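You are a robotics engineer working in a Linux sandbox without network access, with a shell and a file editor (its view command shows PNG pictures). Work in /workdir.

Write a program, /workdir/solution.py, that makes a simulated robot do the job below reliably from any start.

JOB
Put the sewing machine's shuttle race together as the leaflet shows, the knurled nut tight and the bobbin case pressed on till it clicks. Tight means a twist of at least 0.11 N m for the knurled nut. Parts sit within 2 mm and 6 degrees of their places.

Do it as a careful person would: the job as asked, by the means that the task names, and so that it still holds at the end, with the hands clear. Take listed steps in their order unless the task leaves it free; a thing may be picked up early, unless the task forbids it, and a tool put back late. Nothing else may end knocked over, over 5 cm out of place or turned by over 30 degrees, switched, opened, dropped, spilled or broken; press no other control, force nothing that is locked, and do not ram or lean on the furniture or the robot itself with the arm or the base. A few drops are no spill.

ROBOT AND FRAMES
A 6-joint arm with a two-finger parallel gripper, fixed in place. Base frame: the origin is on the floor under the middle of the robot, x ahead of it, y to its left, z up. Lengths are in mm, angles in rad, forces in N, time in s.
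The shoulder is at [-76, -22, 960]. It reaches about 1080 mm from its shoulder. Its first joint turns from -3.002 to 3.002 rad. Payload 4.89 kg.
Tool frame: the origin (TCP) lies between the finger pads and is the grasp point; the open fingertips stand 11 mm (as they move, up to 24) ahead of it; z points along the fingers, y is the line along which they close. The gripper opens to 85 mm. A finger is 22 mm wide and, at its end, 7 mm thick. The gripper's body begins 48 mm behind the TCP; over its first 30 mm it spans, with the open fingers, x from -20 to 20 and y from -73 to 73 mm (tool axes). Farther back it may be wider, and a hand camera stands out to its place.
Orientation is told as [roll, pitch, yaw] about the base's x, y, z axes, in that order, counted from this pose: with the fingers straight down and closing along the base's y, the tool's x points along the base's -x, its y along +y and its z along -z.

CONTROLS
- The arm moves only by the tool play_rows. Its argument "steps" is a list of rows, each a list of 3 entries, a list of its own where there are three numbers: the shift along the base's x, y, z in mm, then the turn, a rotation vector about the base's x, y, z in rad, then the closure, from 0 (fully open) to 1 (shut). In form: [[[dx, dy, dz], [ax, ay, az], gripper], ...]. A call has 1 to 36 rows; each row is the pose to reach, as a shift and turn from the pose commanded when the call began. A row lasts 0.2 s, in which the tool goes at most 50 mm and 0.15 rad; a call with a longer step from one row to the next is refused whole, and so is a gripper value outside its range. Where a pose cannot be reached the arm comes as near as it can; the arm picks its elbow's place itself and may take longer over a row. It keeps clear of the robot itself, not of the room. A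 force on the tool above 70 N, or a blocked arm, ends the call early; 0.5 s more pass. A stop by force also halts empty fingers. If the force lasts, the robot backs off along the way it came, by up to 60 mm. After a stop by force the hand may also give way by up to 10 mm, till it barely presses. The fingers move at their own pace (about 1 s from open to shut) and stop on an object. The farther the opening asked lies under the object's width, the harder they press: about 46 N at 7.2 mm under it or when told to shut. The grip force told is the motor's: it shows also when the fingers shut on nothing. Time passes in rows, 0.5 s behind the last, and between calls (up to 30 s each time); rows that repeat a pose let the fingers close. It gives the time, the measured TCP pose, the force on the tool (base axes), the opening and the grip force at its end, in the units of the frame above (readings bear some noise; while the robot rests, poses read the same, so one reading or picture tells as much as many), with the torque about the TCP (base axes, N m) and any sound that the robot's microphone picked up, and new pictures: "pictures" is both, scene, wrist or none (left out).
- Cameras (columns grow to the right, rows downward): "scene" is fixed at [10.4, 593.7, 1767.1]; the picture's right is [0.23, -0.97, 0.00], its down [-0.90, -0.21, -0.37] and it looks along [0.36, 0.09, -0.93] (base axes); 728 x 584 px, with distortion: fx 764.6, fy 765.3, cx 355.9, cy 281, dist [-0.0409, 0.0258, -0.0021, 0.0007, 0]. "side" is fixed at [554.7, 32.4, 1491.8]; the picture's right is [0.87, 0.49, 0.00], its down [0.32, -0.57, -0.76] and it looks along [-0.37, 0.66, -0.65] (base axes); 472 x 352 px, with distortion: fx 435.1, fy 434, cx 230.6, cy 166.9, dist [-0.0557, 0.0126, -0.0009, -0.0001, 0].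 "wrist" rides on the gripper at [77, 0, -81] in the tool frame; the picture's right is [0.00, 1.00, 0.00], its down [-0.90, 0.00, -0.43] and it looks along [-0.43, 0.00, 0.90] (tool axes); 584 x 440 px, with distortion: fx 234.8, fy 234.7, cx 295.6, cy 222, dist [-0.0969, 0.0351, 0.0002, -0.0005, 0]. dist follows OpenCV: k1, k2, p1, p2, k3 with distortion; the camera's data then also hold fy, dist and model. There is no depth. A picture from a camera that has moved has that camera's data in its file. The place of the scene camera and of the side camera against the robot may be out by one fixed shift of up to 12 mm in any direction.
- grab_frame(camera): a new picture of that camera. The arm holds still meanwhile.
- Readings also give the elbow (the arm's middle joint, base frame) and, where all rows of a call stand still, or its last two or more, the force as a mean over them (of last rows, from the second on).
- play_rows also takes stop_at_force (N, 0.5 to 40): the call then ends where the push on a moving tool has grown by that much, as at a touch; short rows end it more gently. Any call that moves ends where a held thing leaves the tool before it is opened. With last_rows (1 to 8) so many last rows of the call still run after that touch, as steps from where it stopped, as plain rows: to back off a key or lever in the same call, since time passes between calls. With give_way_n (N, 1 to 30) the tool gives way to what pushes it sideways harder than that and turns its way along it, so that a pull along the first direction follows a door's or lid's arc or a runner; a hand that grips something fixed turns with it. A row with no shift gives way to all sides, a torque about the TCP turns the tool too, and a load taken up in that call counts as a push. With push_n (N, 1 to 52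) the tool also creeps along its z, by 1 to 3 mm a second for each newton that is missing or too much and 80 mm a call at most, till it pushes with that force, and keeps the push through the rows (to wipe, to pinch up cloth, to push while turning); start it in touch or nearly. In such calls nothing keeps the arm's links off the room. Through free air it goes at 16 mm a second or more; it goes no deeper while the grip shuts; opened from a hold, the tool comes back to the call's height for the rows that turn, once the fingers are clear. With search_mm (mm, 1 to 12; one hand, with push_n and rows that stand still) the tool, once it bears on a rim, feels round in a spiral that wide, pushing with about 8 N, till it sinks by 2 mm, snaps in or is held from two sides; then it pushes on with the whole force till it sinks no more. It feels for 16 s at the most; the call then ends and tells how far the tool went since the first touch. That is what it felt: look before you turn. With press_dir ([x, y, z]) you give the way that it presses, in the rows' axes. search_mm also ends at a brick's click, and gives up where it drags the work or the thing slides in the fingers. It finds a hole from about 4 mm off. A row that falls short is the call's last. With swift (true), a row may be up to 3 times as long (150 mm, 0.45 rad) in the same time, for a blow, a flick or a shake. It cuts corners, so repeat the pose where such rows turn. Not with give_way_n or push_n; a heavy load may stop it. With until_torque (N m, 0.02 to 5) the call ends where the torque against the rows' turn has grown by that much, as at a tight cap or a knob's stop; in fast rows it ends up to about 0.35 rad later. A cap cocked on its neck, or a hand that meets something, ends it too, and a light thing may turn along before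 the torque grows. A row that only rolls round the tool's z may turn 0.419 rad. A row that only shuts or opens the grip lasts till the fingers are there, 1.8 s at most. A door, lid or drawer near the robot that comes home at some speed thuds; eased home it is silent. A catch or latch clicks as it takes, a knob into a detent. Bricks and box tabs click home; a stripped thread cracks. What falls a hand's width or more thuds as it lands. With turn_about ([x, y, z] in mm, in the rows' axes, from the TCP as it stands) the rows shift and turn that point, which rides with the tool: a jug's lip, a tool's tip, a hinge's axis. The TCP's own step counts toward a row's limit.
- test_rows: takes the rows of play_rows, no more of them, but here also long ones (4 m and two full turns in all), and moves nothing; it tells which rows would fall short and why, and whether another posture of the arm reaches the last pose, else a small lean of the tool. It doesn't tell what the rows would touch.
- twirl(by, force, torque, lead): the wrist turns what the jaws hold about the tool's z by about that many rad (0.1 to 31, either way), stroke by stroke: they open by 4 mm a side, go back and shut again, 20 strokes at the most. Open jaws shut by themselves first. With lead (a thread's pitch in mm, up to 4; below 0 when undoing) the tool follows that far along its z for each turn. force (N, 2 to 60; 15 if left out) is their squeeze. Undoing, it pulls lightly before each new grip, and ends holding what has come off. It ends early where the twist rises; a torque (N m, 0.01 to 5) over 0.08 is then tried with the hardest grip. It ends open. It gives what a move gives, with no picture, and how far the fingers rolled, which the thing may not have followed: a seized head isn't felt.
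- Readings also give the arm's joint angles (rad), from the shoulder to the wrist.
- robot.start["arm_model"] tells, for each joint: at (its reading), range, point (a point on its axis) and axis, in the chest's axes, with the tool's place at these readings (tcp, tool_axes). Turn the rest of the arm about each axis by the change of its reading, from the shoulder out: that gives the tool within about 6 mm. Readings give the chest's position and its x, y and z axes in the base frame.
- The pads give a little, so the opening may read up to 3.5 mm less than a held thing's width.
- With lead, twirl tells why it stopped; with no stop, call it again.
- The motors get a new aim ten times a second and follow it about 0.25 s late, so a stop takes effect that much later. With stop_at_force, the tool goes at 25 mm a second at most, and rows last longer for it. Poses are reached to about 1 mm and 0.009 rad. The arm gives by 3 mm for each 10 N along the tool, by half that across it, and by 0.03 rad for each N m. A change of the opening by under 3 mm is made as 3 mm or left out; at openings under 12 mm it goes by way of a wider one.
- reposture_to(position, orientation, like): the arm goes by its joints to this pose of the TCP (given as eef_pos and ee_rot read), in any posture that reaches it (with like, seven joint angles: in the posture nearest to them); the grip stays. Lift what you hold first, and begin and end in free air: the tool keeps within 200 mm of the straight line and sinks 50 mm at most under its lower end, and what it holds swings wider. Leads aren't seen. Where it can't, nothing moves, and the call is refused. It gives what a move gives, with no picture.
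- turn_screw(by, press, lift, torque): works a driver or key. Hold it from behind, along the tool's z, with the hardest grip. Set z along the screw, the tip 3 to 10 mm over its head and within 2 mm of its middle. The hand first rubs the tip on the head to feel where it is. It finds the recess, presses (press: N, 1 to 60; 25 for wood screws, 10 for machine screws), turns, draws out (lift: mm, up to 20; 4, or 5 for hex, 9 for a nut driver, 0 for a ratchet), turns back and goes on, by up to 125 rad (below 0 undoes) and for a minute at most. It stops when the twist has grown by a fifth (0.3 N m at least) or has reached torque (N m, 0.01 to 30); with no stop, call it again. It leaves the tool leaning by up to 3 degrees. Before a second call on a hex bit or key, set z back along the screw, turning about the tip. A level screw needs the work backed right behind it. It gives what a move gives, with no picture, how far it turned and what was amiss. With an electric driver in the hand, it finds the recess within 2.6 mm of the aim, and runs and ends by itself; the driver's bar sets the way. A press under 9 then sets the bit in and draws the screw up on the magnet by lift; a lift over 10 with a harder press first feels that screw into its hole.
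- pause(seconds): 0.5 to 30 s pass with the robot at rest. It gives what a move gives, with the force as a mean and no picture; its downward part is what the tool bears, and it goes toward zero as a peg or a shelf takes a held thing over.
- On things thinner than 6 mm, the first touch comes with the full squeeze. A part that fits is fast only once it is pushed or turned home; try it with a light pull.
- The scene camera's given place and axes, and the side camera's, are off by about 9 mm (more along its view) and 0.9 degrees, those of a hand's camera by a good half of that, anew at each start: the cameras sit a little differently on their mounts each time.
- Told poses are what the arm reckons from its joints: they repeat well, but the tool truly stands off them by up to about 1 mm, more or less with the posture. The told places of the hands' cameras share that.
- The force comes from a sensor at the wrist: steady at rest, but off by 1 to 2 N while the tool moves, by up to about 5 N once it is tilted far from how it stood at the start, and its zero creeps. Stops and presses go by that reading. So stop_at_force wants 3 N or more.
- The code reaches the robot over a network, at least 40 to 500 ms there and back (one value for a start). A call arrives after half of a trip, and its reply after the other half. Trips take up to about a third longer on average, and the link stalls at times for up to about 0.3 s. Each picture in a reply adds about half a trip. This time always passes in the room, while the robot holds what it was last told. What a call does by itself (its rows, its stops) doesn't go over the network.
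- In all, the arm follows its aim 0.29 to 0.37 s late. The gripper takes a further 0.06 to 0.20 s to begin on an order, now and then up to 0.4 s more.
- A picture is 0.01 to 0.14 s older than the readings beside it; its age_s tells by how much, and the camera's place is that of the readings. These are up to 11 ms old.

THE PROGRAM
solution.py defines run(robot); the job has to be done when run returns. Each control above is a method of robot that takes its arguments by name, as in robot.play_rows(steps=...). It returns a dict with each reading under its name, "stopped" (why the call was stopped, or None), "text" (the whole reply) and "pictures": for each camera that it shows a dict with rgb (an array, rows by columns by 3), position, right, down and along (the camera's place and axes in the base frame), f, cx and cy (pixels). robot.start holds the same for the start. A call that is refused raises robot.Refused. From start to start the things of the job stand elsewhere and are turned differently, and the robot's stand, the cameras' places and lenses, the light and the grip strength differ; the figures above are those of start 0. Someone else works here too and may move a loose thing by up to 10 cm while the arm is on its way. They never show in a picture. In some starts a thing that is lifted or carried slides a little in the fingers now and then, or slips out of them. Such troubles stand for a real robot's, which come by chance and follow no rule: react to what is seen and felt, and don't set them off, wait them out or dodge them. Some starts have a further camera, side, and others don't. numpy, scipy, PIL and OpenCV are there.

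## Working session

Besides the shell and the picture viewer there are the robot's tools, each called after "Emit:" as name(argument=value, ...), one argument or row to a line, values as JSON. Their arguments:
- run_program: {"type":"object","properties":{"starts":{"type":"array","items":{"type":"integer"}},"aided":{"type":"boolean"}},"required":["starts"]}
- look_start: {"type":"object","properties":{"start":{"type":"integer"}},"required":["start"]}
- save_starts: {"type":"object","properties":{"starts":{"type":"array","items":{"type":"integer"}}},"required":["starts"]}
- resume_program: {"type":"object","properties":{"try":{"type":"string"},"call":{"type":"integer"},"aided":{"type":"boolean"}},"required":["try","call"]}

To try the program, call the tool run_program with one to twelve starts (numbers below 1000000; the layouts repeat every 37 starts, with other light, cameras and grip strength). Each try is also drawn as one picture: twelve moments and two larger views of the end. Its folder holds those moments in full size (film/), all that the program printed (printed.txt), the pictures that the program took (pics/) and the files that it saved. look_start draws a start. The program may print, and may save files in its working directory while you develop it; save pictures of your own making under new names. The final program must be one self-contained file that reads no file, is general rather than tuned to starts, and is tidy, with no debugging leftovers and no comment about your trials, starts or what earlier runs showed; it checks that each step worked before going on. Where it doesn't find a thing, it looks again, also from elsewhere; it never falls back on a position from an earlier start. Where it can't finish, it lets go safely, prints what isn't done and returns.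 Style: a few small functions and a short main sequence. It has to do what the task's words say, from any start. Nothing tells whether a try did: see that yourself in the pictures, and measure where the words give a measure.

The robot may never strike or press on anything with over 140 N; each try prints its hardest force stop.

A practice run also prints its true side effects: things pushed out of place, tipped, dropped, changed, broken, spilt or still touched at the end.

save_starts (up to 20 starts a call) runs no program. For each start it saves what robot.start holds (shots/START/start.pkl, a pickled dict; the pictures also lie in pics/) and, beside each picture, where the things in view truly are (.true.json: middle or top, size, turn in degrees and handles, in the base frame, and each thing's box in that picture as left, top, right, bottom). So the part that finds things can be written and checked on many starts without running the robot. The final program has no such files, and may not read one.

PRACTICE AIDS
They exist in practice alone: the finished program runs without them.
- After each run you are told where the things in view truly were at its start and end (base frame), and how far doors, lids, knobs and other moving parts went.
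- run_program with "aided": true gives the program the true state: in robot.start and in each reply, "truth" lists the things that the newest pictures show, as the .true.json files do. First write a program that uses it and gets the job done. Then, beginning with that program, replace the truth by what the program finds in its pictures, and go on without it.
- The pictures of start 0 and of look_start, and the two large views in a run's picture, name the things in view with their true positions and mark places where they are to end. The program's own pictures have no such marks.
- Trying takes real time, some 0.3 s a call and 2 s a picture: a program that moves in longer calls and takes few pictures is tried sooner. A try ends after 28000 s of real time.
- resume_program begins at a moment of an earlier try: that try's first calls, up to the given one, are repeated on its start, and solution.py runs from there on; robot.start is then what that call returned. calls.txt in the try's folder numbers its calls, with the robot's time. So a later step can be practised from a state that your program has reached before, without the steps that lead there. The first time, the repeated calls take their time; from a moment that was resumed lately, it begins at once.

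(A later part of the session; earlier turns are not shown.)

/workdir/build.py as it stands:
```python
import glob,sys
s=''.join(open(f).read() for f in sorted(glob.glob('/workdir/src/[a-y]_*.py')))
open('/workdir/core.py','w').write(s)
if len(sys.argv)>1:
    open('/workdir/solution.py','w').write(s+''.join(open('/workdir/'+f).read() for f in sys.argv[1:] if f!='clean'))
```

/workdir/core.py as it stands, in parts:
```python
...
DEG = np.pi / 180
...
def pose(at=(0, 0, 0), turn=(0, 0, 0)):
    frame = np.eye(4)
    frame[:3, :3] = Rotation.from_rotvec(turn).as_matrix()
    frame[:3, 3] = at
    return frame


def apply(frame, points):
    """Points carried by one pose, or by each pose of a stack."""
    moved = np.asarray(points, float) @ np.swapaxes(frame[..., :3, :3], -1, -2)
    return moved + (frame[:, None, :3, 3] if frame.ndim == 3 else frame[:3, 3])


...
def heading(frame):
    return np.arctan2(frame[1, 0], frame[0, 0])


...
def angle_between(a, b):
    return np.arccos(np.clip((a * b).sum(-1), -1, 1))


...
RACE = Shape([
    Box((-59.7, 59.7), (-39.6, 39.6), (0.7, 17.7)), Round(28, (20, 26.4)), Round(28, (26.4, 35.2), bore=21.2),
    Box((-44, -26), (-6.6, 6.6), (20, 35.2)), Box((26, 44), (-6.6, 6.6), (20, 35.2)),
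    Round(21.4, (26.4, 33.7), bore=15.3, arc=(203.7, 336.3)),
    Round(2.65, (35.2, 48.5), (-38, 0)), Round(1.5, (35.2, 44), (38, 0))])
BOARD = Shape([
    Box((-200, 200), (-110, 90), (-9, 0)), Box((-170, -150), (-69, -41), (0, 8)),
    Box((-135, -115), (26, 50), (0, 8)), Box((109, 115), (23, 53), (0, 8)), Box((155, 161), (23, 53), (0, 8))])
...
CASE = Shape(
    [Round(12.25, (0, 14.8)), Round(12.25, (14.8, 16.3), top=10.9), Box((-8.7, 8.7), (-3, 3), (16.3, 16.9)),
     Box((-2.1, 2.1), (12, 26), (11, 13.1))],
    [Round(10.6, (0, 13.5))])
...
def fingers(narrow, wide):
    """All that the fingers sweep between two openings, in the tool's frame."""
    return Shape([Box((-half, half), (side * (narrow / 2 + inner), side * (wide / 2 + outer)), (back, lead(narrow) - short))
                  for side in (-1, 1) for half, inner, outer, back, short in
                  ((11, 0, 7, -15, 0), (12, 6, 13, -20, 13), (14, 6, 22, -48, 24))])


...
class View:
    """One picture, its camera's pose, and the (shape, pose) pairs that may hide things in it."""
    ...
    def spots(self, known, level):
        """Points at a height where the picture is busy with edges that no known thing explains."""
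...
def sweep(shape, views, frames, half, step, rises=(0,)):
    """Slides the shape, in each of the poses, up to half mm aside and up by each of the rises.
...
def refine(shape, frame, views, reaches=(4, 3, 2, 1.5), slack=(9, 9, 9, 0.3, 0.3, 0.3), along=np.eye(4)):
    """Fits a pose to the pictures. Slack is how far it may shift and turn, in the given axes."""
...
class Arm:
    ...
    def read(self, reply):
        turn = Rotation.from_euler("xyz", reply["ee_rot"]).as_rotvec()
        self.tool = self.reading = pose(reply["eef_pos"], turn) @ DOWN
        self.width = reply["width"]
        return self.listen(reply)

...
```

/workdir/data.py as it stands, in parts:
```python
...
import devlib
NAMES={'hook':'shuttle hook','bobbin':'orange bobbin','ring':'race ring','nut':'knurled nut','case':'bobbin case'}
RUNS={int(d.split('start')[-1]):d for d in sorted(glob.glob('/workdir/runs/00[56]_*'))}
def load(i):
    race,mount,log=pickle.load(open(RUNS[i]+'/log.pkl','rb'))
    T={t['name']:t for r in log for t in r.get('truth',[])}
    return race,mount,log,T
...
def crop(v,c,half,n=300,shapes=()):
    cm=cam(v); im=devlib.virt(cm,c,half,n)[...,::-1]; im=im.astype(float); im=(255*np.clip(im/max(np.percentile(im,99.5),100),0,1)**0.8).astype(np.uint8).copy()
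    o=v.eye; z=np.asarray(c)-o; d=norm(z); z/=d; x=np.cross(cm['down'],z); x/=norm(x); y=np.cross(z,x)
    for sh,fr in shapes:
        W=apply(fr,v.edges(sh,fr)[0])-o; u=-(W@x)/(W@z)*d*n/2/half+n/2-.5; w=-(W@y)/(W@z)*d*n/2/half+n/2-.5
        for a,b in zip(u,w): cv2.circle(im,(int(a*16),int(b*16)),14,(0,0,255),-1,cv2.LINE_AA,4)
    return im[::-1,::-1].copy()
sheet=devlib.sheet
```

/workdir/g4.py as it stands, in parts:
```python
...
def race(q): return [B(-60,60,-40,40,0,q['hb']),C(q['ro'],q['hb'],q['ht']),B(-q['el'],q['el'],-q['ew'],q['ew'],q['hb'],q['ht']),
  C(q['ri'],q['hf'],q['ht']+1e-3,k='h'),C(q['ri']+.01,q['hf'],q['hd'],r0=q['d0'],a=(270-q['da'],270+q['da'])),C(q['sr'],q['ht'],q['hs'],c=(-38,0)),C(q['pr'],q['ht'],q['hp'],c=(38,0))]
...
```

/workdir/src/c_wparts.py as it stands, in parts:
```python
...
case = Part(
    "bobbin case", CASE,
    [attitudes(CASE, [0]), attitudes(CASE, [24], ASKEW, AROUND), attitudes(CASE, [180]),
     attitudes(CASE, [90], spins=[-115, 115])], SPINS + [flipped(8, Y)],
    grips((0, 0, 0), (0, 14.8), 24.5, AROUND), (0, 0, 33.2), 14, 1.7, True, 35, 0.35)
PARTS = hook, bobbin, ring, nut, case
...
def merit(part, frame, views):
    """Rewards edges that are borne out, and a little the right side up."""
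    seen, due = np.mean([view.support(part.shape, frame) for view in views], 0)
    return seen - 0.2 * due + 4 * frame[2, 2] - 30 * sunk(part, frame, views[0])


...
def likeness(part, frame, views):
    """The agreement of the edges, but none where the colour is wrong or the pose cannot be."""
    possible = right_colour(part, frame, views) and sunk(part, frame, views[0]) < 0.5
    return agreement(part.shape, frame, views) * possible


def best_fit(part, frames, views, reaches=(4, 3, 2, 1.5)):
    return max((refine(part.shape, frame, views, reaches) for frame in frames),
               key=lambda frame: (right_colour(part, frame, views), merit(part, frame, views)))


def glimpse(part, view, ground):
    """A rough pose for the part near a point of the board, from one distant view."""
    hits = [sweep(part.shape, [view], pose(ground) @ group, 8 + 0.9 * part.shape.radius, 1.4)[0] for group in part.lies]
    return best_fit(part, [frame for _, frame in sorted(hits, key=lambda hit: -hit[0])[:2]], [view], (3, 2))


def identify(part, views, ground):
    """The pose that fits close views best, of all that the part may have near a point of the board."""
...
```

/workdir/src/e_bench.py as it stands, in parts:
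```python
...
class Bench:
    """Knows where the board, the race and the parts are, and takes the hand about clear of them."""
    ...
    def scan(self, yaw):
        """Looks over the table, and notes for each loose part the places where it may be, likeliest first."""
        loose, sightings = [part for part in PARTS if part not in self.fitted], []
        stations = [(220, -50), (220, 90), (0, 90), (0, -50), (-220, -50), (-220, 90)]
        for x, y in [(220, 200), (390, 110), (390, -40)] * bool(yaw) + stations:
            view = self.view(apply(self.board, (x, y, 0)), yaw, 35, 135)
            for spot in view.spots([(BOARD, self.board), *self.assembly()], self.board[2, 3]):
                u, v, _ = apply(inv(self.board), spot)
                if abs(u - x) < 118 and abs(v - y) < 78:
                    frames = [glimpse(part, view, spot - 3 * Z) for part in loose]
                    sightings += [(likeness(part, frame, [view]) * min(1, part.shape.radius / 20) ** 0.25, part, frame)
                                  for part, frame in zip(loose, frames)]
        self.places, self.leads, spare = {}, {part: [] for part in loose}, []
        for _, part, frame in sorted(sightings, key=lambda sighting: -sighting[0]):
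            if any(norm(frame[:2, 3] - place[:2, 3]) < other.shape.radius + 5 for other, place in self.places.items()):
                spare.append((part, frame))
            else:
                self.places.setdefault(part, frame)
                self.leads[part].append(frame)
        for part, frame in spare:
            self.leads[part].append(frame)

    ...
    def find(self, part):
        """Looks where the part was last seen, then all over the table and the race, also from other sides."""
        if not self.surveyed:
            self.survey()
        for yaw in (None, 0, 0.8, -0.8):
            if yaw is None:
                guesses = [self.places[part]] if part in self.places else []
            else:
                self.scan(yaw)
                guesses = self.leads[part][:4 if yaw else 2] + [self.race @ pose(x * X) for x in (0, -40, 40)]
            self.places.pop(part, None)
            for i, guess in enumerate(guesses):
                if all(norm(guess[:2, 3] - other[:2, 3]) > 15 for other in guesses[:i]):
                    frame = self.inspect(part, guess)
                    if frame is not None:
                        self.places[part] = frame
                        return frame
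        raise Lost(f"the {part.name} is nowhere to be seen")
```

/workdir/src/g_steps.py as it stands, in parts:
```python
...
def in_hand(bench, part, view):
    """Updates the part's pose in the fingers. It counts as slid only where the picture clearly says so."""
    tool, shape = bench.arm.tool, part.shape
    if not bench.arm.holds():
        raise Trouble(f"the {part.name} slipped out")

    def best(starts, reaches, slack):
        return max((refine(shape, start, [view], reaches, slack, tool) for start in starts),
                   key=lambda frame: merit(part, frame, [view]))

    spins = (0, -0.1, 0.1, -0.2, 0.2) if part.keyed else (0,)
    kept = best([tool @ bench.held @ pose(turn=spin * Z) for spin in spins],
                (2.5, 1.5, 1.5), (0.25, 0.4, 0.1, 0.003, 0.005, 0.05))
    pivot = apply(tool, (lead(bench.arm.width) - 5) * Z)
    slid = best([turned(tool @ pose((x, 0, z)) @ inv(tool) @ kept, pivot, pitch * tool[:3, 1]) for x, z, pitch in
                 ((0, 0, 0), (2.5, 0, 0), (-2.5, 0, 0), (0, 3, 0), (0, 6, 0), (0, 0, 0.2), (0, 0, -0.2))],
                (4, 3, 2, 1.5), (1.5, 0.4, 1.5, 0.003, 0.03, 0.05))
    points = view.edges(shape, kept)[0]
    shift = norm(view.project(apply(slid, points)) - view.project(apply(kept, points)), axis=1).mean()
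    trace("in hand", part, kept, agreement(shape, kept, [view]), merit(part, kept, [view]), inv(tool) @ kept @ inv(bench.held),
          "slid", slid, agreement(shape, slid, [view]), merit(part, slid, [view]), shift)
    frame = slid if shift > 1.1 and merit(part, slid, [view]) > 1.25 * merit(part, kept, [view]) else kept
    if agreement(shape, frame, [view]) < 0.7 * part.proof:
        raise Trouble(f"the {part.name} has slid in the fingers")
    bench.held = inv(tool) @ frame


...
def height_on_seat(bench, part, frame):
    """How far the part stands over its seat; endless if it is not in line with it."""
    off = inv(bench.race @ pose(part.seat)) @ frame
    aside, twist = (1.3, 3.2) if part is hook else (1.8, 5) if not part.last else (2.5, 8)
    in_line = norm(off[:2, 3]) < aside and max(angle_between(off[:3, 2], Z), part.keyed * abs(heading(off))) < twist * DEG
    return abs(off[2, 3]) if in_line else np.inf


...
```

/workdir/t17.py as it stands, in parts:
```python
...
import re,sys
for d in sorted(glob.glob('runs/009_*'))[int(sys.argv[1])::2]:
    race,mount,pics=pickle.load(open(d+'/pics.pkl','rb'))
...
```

View /workdir/v/a.png

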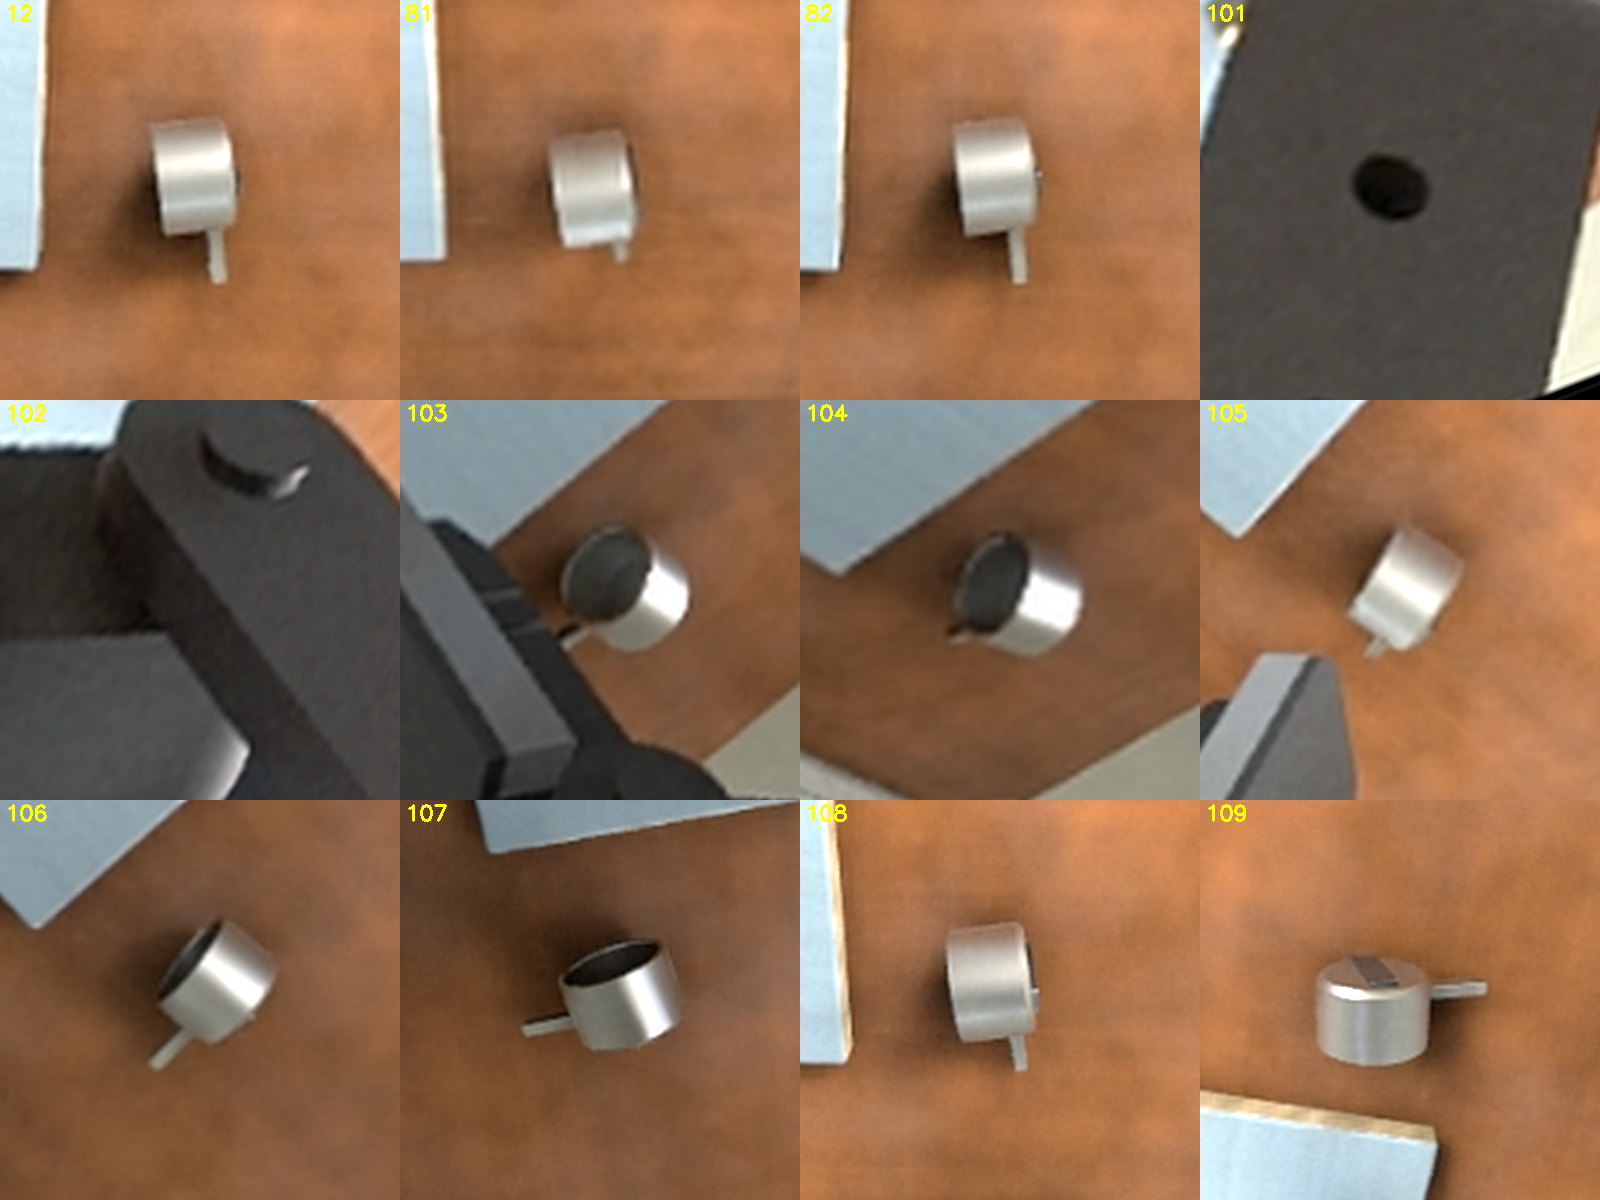

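```bash
cd /workdir && python3 build.py && cat > t22.py <<'E'
from data import *
d='runs/010_start31'; race,mount,pics=pickle.load(open(d+'/pics.pkl','rb'))
for i in (12,82):
    p=pics[i-1]; v=View(p['pictures']['wrist'],mount); v.screens=[(fingers(p['width'],p['width']),p['tool'])]
    for s in v.spots([(BOARD,race),(RACE,race)],race[2,3]):
        u=apply(inv(race),s)
        if abs(u[0]+220)<118 and abs(u[1]-90)<78:
            print(i,u.round(0))
            for part in PARTS:
                f=glimpse(part,v,s-3*Z); g=inv(race)@f; print('   ',part.name,g[:3,3].round(0),round(angle_between(g[:3,2],Z)/DEG),round(float(likeness(part,f,[v])),2),round(float(merit(part,f,[v]))))
            print([(round(float(h[0]),1)) for h in [sweep(case.shape,[v],pose(s-3*Z)@g,8+0.9*case.shape.radius,1.4)[0] for g in case.lies]])
E
OMP_NUM_THREADS=1 python3 t22.py
```

```text
12 [-228.   71.    0.]
    shuttle hook [-229.   70.    1.] 30 0.19 1
    bobbin [-237.   70.  -10.] 25 0.28 14
    race ring [-227.   71.   -7.] 5 0.1 -47
    knurled nut [-235.   63.  -11.] 18 0.0 10
    bobbin case [-234.   69.   -5.] 21 0.3 29
[6.0, 6.1, 5.4, 5.2]
12 [-295.  151.    0.]
    shuttle hook [-282.  159.    6.] 17 0.23 12
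    bobbin [-297.  171.   -1.] 79 0.39 15
    race ring [-281.  173.   -5.] 3 0.14 -25
    knurled nut [-312.  145.    5.] 24 0.0 3
    bobbin case [-284.  163.    2.] 24 0.21 6
[2.6, 3.4, 2.9, 5.0]
12 [-190.  157.    0.]
    shuttle hook [-205.  169.  -10.] 8 0.15 -10
    bobbin [-199.  159.   10.] 28 0.29 14
    race ring [-182.  164.    6.] 17 0.16 -16
    knurled nut [-202.  161.   -1.] 5 0.0 7
    bobbin case [-204.  174.    6.] 85 0.3 12
[3.6, 4.1, 3.9, 5.1]
82 [-132.   46.    0.]
    shuttle hook [-129.   44.    3.] 26 0.24 17
    bobbin [-120.   45.  -11.] 13 0.31 18
    race ring [-129.  114.    6.] 8 0.1 -53
    knurled nut [-122.   52.   -2.] 90 0.0 30
    bobbin case [-131.   37.   18.] 177 0.28 16
[5.5, 6.2, 5.7, 5.7]
82 [-229.   71.    0.]
    shuttle hook [-230.   74.    8.] 28 0.23 14
    bobbin [-236.   69.   -2.] 29 0.28 14
    race ring [-227.   72.   -6.] 5 0.1 -50
    knurled nut [-234.   61.   -7.] 23 0.0 18
    bobbin case [-234.   69.   -8.] 22 0.3 30
[6.1, 6.1, 5.4, 5.8]
82 [-295.  152.    0.]
    shuttle hook [-282.  158.    8.] 25 0.25 19
    bobbin [-298.  175.    2.] 81 0.39 15
    race ring [-281.  172.   -5.] 6 0.15 -18
    knurled nut [-316.  152.   16.] 100 0.0 4
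    bobbin case [-277.  161.    5.] 25 0.21 6
[2.8, 3.8, 3.2, 5.0]
82 [-190.  158.    0.]
    shuttle hook [-169.  170.   -7.] 13 0.22 9
    bobbin [-202.  159.    6.] 8 0.21 5
    race ring [-173.  164.    3.] 15 0.2 2
    knurled nut [-202.  159.    1.] 8 0.0 5
    bobbin case [-205.  174.   11.] 86 0.3 12
[3.3, 3.8, 3.6, 5.0]
82 [-216.  167.    0.]
    shuttle hook [-191.  161.   -0.] 4 0.16 -7
    bobbin [-201.  157.   14.] 26 0.25 9
    race ring [-173.  166.   -1.] 13 0.19 -4
    knurled nut [-201.  160.    3.] 24 0.0 7
    bobbin case [-204.  175.   10.] 85 0.33 16
[3.5, 3.7, 3.5, 5.0]
```

```bash
cd /workdir && python3 - <<'E'
def sub(f,a,b):
    s=open('src/'+f).read(); assert s.count(a)==1,(f,a,s.count(a)); open('src/'+f,'w').write(s.replace(a,b))
sub('c_wparts.py','''    return best_fit(part, [frame for _, frame in sorted(hits, key=lambda hit: -hit[0])[:2]], [view], (3, 2))''','''    return best_fit(part, [frame for _, frame in hits], [view], (3, 2))''')
E
python3 build.py; cat > t23.py <<'E'
from data import *
import sys,time
class A: pass
out={}
for d in sorted(glob.glob('runs/009_*')+glob.glob('runs/010_*'))[int(sys.argv[1])::2]:
    race,mount,pics=pickle.load(open(d+'/pics.pkl','rb')); it=iter(pics[6:12]); t0=time.time(); race=pics[7]['race']
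    T={t['name']:t for p in pics[6:12] for t in p['truth']}
    b=Bench(A()); b.race=b.board=race
    def view(*k):
        p=next(it); v=View(p['pictures']['wrist'],mount); v.screens=[(fingers(p['width'],p['width']),p['tool'])]; return v
    b.view=view; b.scan(0); s=''
    for part in PARTS:
        c=np.array(T[part.name if part is not bobbin else 'orange bobbin']['centre'])
        ok=[norm((apply(f,part.shape.middle)-c)[:2])<22 for f in b.leads[part]]
        s+=' '+(str(ok.index(True)) if any(ok) else 'X')
    print(d,s,round(time.time()-t0),flush=True)
E
for k in 0 1; do OMP_NUM_THREADS=1 python3 t23.py $k > o$k.txt 2>&1 & done; wait; cat o0.txt o1.txt
```

```text
Traceback (most recent call last):
  File "/workdir/t23.py", line 6, in <module>
    race,mount,pics=pickle.load(open(d+'/pics.pkl','rb')); it=iter(pics[6:12]); t0=time.time(); race=pics[7]['race']
                                                                                                     ~~~~~~~^^^^^^^^
KeyError: 'race'
Traceback (most recent call last):
  File "/workdir/t23.py", line 6, in <module>
    race,mount,pics=pickle.load(open(d+'/pics.pkl','rb')); it=iter(pics[6:12]); t0=time.time(); race=pics[7]['race']
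                                                                                                     ~~~~~~~^^^^^^^^
KeyError: 'race'
```

```bash
cd /workdir && sed -i "s/race=pics\[7\]\['race'\]/race=pics[7].get('race',race)/" t23.py && for k in 0 1; do OMP_NUM_THREADS=1 python3 t23.py $k > o$k.txt 2>&1 & done; wait; cat o0.txt o1.txt
```

```text
runs/009_start0  0 0 0 0 0 20
runs/009_start15  0 0 0 0 0 26
runs/009_start2  0 0 0 0 0 16
runs/009_start30  0 0 0 0 0 19
runs/010_start1  0 0 0 0 0 18
runs/010_start15  0 0 0 0 0 23
runs/010_start18  0 0 0 0 0 24
runs/010_start21  0 0 0 0 0 24
runs/010_start28  0 0 0 0 0 18
runs/010_start5  0 0 0 0 0 19
runs/009_start10  0 0 0 0 0 23
runs/009_start17  0 0 0 0 1 18
runs/009_start3  0 0 0 0 0 23
runs/009_start5  0 0 0 0 0 12
runs/010_start13  0 0 0 0 0 22
runs/010_start17  0 0 0 0 1 18
runs/010_start2  0 0 0 0 0 16
runs/010_start24  0 0 0 0 0 19
runs/010_start31  0 0 0 0 5 24
runs/010_start7  0 0 0 0 0 16
```

```bash
cd /workdir && cat > t24.py <<'E'
from data import *
d='runs/010_start31'; race,mount,pics=pickle.load(open(d+'/pics.pkl','rb'))
def mk(i):
    p=pics[i-1]; v=View(p['pictures']['wrist'],mount); v.screens=[(fingers(p['width'],p['width']),p['tool'])]; return v
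f=identify(case,[mk(i) for i in (107,108,109)],apply(race,(-230,70,0))); g=inv(race)@f; print(g.round(2))
v=mk(12); s=apply(race,(-228,71,0))
print('true',likeness(case,f,[v]),merit(case,f,[v]))
f2=refine(CASE,f,[v],(3,2)); print(likeness(case,f2,[v]),merit(case,f2,[v]),(inv(race)@f2)[:3,3])
ims=[crop(v,s,35,400,[(CASE,f)])]
for dz in (-3,-9):
  hits=sweep(CASE,[v],pose(s+dz*Z)@case.lies[3],8+0.9*CASE.radius,1.4)
  for sc,h in hits[:4]:
    r=refine(CASE,h,[v],(3,2)); print(dz,round(float(sc),1),round(angle_between(h[:3,2],f[:3,2])/DEG),round(angle_between(h[:3,1],f[:3,1])/DEG),round(float(likeness(case,r,[v])),2),round(float(merit(case,r,[v]))))
  ims.append(crop(v,s,35,400,[(CASE,hits[0][1])]))
cv2.imwrite('v/a.png',sheet(ims,3))
E
OMP_NUM_THREADS=1 python3 t24.py
```

```text
[[-6.0000e-02 -1.6000e-01 -9.9000e-01 -2.2614e+02]
 [ 2.6000e-01  9.5000e-01 -1.7000e-01  6.6640e+01]
 [ 9.6000e-01 -2.6000e-01 -2.0000e-02  3.3500e+00]
 [ 0.0000e+00  0.0000e+00  0.0000e+00  1.0000e+00]]
true 0.558676654116807 53.398625560449496
0.5695352837104681 53.19686929477711 [-226.09711169   66.35409777    3.70309884]
-3 5.3 171 139 0.28 13
-3 5.0 9 13 0.59 54
-3 4.7 6 11 0.49 43
-3 4.5 171 13 0.22 3
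-9 5.2 171 139 0.26 9
-9 5.0 9 13 0.59 53
-9 4.5 171 13 0.22 3
-9 4.3 6 11 0.51 46
```

```bash
cd /workdir && python3 - <<'E'
def sub(f,a,b):
    s=open('src/'+f).read(); assert s.count(a)==1,(f,a,s.count(a)); open('src/'+f,'w').write(s.replace(a,b))
sub('c_wparts.py','''    hits = [sweep(part.shape, [view], pose(ground) @ group, 8 + 0.9 * part.shape.radius, 1.4)[0] for group in part.lies]
    return best_fit(part, [frame for _, frame in hits], [view], (3, 2))''','''    return best_fit(part, [frame for group in part.lies for _, frame in sweep(
        part.shape, [view], pose(ground) @ group, 8 + 0.9 * part.shape.radius, 1.4)[:3]], [view], (3, 2))''')
sub('g_steps.py','''    spins = (0, -0.1, 0.1, -0.2, 0.2) if part.keyed else (0,)''','''    spins = np.arange(-0.5, 0.51, 0.1) if part.keyed else (0,)''')
sub('g_steps.py','''> 1.25 * merit(part, kept, [view])''','''> 1.7 * merit(part, kept, [view])''')
E
python3 build.py; for k in 0 1; do OMP_NUM_THREADS=1 python3 t23.py $k > o$k.txt 2>&1 & done; wait; cat o0.txt o1.txt
```

```text
runs/009_start0  0 0 0 0 0 27
runs/009_start15  0 0 0 0 0 27
runs/009_start2  0 0 0 0 0 21
runs/009_start30  0 0 0 0 0 40
runs/010_start1  0 0 0 0 0 27
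runs/010_start15  0 0 0 0 0 35
runs/010_start18  0 0 0 0 0 36
runs/010_start21  0 0 0 0 0 35
runs/010_start28  0 0 0 0 0 27
runs/010_start5  0 0 0 0 0 26
runs/009_start10  0 0 0 0 0 30
runs/009_start17  0 0 0 0 2 19
runs/009_start3  0 0 0 0 0 30
runs/009_start5  0 0 0 0 0 27
runs/010_start13  0 0 0 0 0 35
runs/010_start17  0 0 0 0 1 26
runs/010_start2  0 0 0 0 0 24
runs/010_start24  0 0 0 0 0 27
runs/010_start31  0 0 0 0 0 36
runs/010_start7  0 0 0 0 0 22
```

```bash
cd /workdir && cat > t25.py <<'E'
from data import *
class A: pass
d='runs/010_start17'
race,mount,pics=pickle.load(open(d+'/pics.pkl','rb')); it=iter(pics[6:12]); race=pics[7].get('race',race); vs=[]
T={t['name']:t for p in pics[6:12] for t in p['truth']}; t=T['bobbin case']; print(apply(inv(race),t['centre']),t['tilt'])
b=Bench(A()); b.race=b.board=race
def view(*k):
    p=next(it); v=View(p['pictures']['wrist'],mount); v.screens=[(fingers(p['width'],p['width']),p['tool'])]; vs.append((k[0],v)); return v
b.view=view; b.scan(0); ims=[]
for f in b.leads[case][:4]:
    v=min(vs,key=lambda q:norm(q[0]-f[:3,3]))[1]; print((inv(race)@f)[:3,3].round(),likeness(case,f,[v]),merit(case,f,[v]))
    ims+=[crop(v,f[:3,3],35,300),crop(v,f[:3,3],35,300,[(CASE,f)])]
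cv2.imwrite('v/a.png',sheet(ims,4))
E
OMP_NUM_THREADS=1 python3 t25.py
```

```text
[-154.15355549   44.25251101    9.59886548] 90
[ 248. -135.    9.] 0.3822696944951581 33.469228749048746
[-142.   46.    4.] 0.34996983527063347 26.73230771658161
[-143.   46.    6.] 0.34156187767479973 25.182695874092534
[-162. -109.   11.] 0.33051698959814346 21.932598836778165
```

View /workdir/v/a.png

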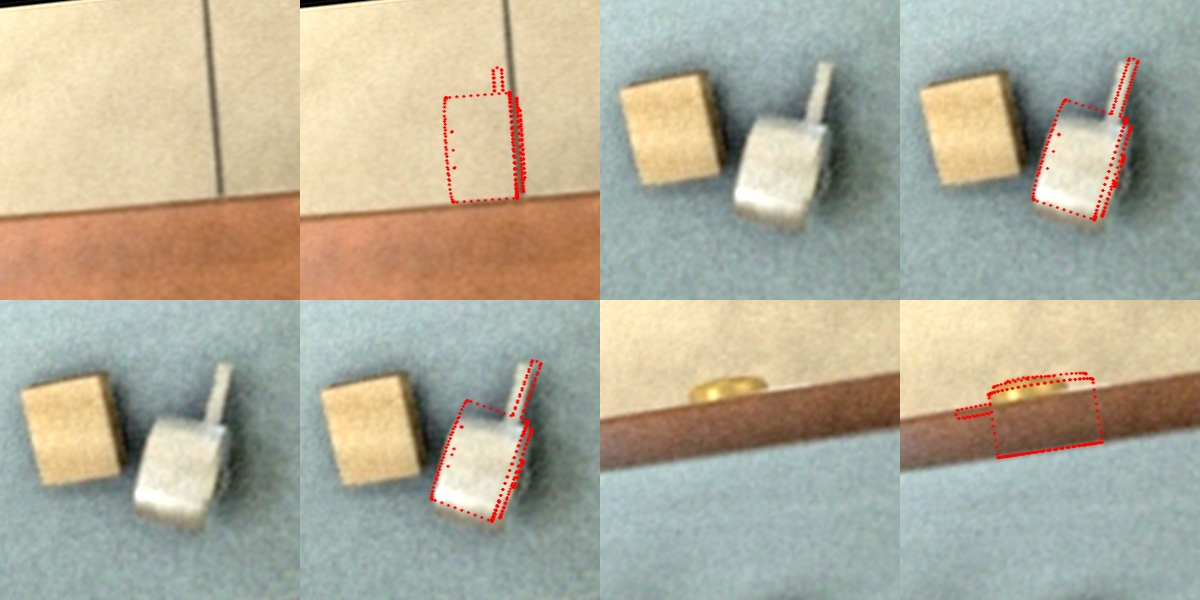

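```bash
cd /workdir && python3 - <<'E'
def sub(f,a,b):
    s=open('src/'+f).read(); assert s.count(a)==1,(f,a,s.count(a)); open('src/'+f,'w').write(s.replace(a,b))
sub('e_bench.py','''abs(v - y) < 78:''','''abs(v - y) < 78 and v > -120:''')
sub('e_bench.py','''[:4 if yaw else 2]''','''[:5 if yaw else 3]''')
sub('g_steps.py','''    aside, twist = (1.3, 3.2) if part is hook else (1.8, 5) if not part.last else (2.5, 8)
    in_line = norm(off[:2, 3]) < aside and max(angle_between(off[:3, 2], Z), part.keyed * abs(heading(off))) < twist * DEG
''','''    aside, lean, twist = (1.3, 3.2, 3.5) if part is hook else (2.5, 8, 4.5) if part.last else (1.8, 5, 4.5)
    in_line = (norm(off[:2, 3]) < aside and angle_between(off[:3, 2], Z) < lean * DEG
               and part.keyed * abs(heading(off)) < twist * DEG)
''')
E
grep twirl runs/010_start28/calls.txt runs/010_start21/calls.txt; cp solution.py sol_prev.py
cat > solution.py <<'E'
import numpy as np
def run(robot):
    def row(a,g,n=1): return [[[0,0,0],[0,0,a],g]]*n
    def yaw(r): return [(t['name'][-5:],t['yaw']) for t in robot.grab_frame(camera='wrist').get('truth',[]) if t['name'] in('knurled nut','shuttle race block')]
    r=robot.play_rows(steps=row(0,1,6)); y0=r['ee_rot'][2]; print('grip',r['moment'],r['width'],yaw(r))
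    for k in range(22):
        r=robot.play_rows(steps=row(-0.02,1,3)); print(round(np.degrees(r['ee_rot'][2]-y0),1),r['moment'][2],yaw(r) if k%3==2 else '', [l for l in r['text'].split('\n') if l.startswith('heard')] or '')
        if abs(r['moment'][2])>0.36: break
E
```

```text
runs/010_start28/calls.txt:158 415.6 s twirl
runs/010_start28/calls.txt:159 479.1 s twirl
runs/010_start28/calls.txt:160 514.1 s twirl
runs/010_start21/calls.txt:172 446.8 s twirl
runs/010_start21/calls.txt:173 511.2 s twirl
runs/010_start21/calls.txt:174 547.6 s twirl
```

Emit:
resume_program(
  try="runs/010_start28",
  call=160,
  aided=true,
)

```text
start 28: the program ran to its end; ended at 549 s after 30 calls; force stops 0; side effects: race nut is still touched; picture: runs/011_start28/film.png
truly, at the start (base frame, mm): shuttle hook middle [469.0, 712.0, 777.0], turned -148.0 degrees; orange bobbin middle [343.0, 654.0, 781.0], turned -45.0 degrees; race ring middle [564.0, 411.0, 769.0], turned 9.0 degrees; knurled nut middle [670.0, 607.0, 766.0], turned -105.0 degrees; bobbin case middle [346.0, 782.0, 776.0], turned -146.0 degrees
truly, at the end (base frame, mm): shuttle hook middle [452.0, 621.0, 803.0], turned -46.0 degrees; orange bobbin middle [449.0, 619.0, 806.0], turned -46.0 degrees; race ring middle [449.0, 618.0, 809.0], turned -46.0 degrees; knurled nut middle [422.0, 645.0, 816.0], turned -138.0 degrees; bobbin case middle [346.0, 782.0, 776.0], turned -146.0 degrees; shuttle race block middle [449.0, 618.0, 792.0], turned -46.0 degrees; shuttle race work board middle [442.0, 612.0, 768.0], turned -45.0 degrees; left table drawer middle [362.0, 715.0, 666.0], slid to 0.0 (shut 0.0, open 240.0); shuttle race leaflet middle [558.0, 856.0, 891.0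], turned -45.0 degrees; table leaf middle [686.0, 970.0, 749.0], turned to -0.0 degrees (shut 0.0, open 119.0); phone pouch middle [839.0, 710.0, 765.0], its own corners [[702.0, 623.0, 759.0], [768.0, 557.0, 759.0], [965.0, 744.0, 761.0], [886.0, 849.0, 764.0]], 100% lying open
truly, parts that move: left table drawer slides from 0 (shut) to 240 (open) mm: 0 at the start, 0 to 0 on the way, 0 at the end; table leaf turns from 0 (shut) to 119 (open) degrees: -0 at the start, -0 to -0 on the way, -0 at the end; thread take-up lever slides from -35 (shut) to 12 (open) mm: -35 at the start, -35 to -35 on the way, -35 at the end; needle bar slides from -3 (shut) to 29 (open) mm: 29 at the start, 29 to 29 on the way, 29 at the end; thread tension dial turns from -120 (shut) to 120 (open) degrees: 0 at the start, 0 to 0 on the way, 0 at the end; presser foot slides from 0 (shut) to 10 (open) mm: 1 at the start, 1 to 1 on the way, 1 at the end; slide plate slides from 0 (shut) to 52 (open) mm: 0 at the start, 0 to 0 on the way, 0 at the end; stitch length lever turns from 30 (shut) to -28 (open) degrees: 22 at the start, 22 to 22 on the way, 22 at the end
grip [-0.07, -0.13, -0.01] 18.5 [('d nut', -118.0), ('block', -45.0)]
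-0.7 0.17  
-1.7 0.2  
-3.0 0.21 [('d nut', -120.0), ('block', -45.0)] 
-4.0 0.19  
-5.3 0.19  
-6.2 0.23 [('d nut', -123.0), ('block', -45.0)] 
-7.5 0.22  
-8.7 0.25  
-9.9 0.25 [('d nut', -126.0), ('block', -45.0)] 
-10.7 0.26  
-11.9 0.23  
-13.1 0.25 [('d nut', -129.0), ('block', -45.0)] 
-14.3 0.31  
-15.4 0.27  
-16.5 0.27 [('d nut', -132.0), ('block', -45.0)] 
-17.6 0.29  
-18.8 0.27  
-19.9 0.28 [('d nut', -135.0), ('block', -46.0)] 
-21.0 0.34  
-22.1 0.3  
-23.5 0.38 [('d nut', -138.0), ('block', -46.0)]
```

```bash
cd /workdir && python3 build.py dev.py && python3 -c "import solution" && rm -f log.txt; grep -c "def " solution.py
```

```text
111
```

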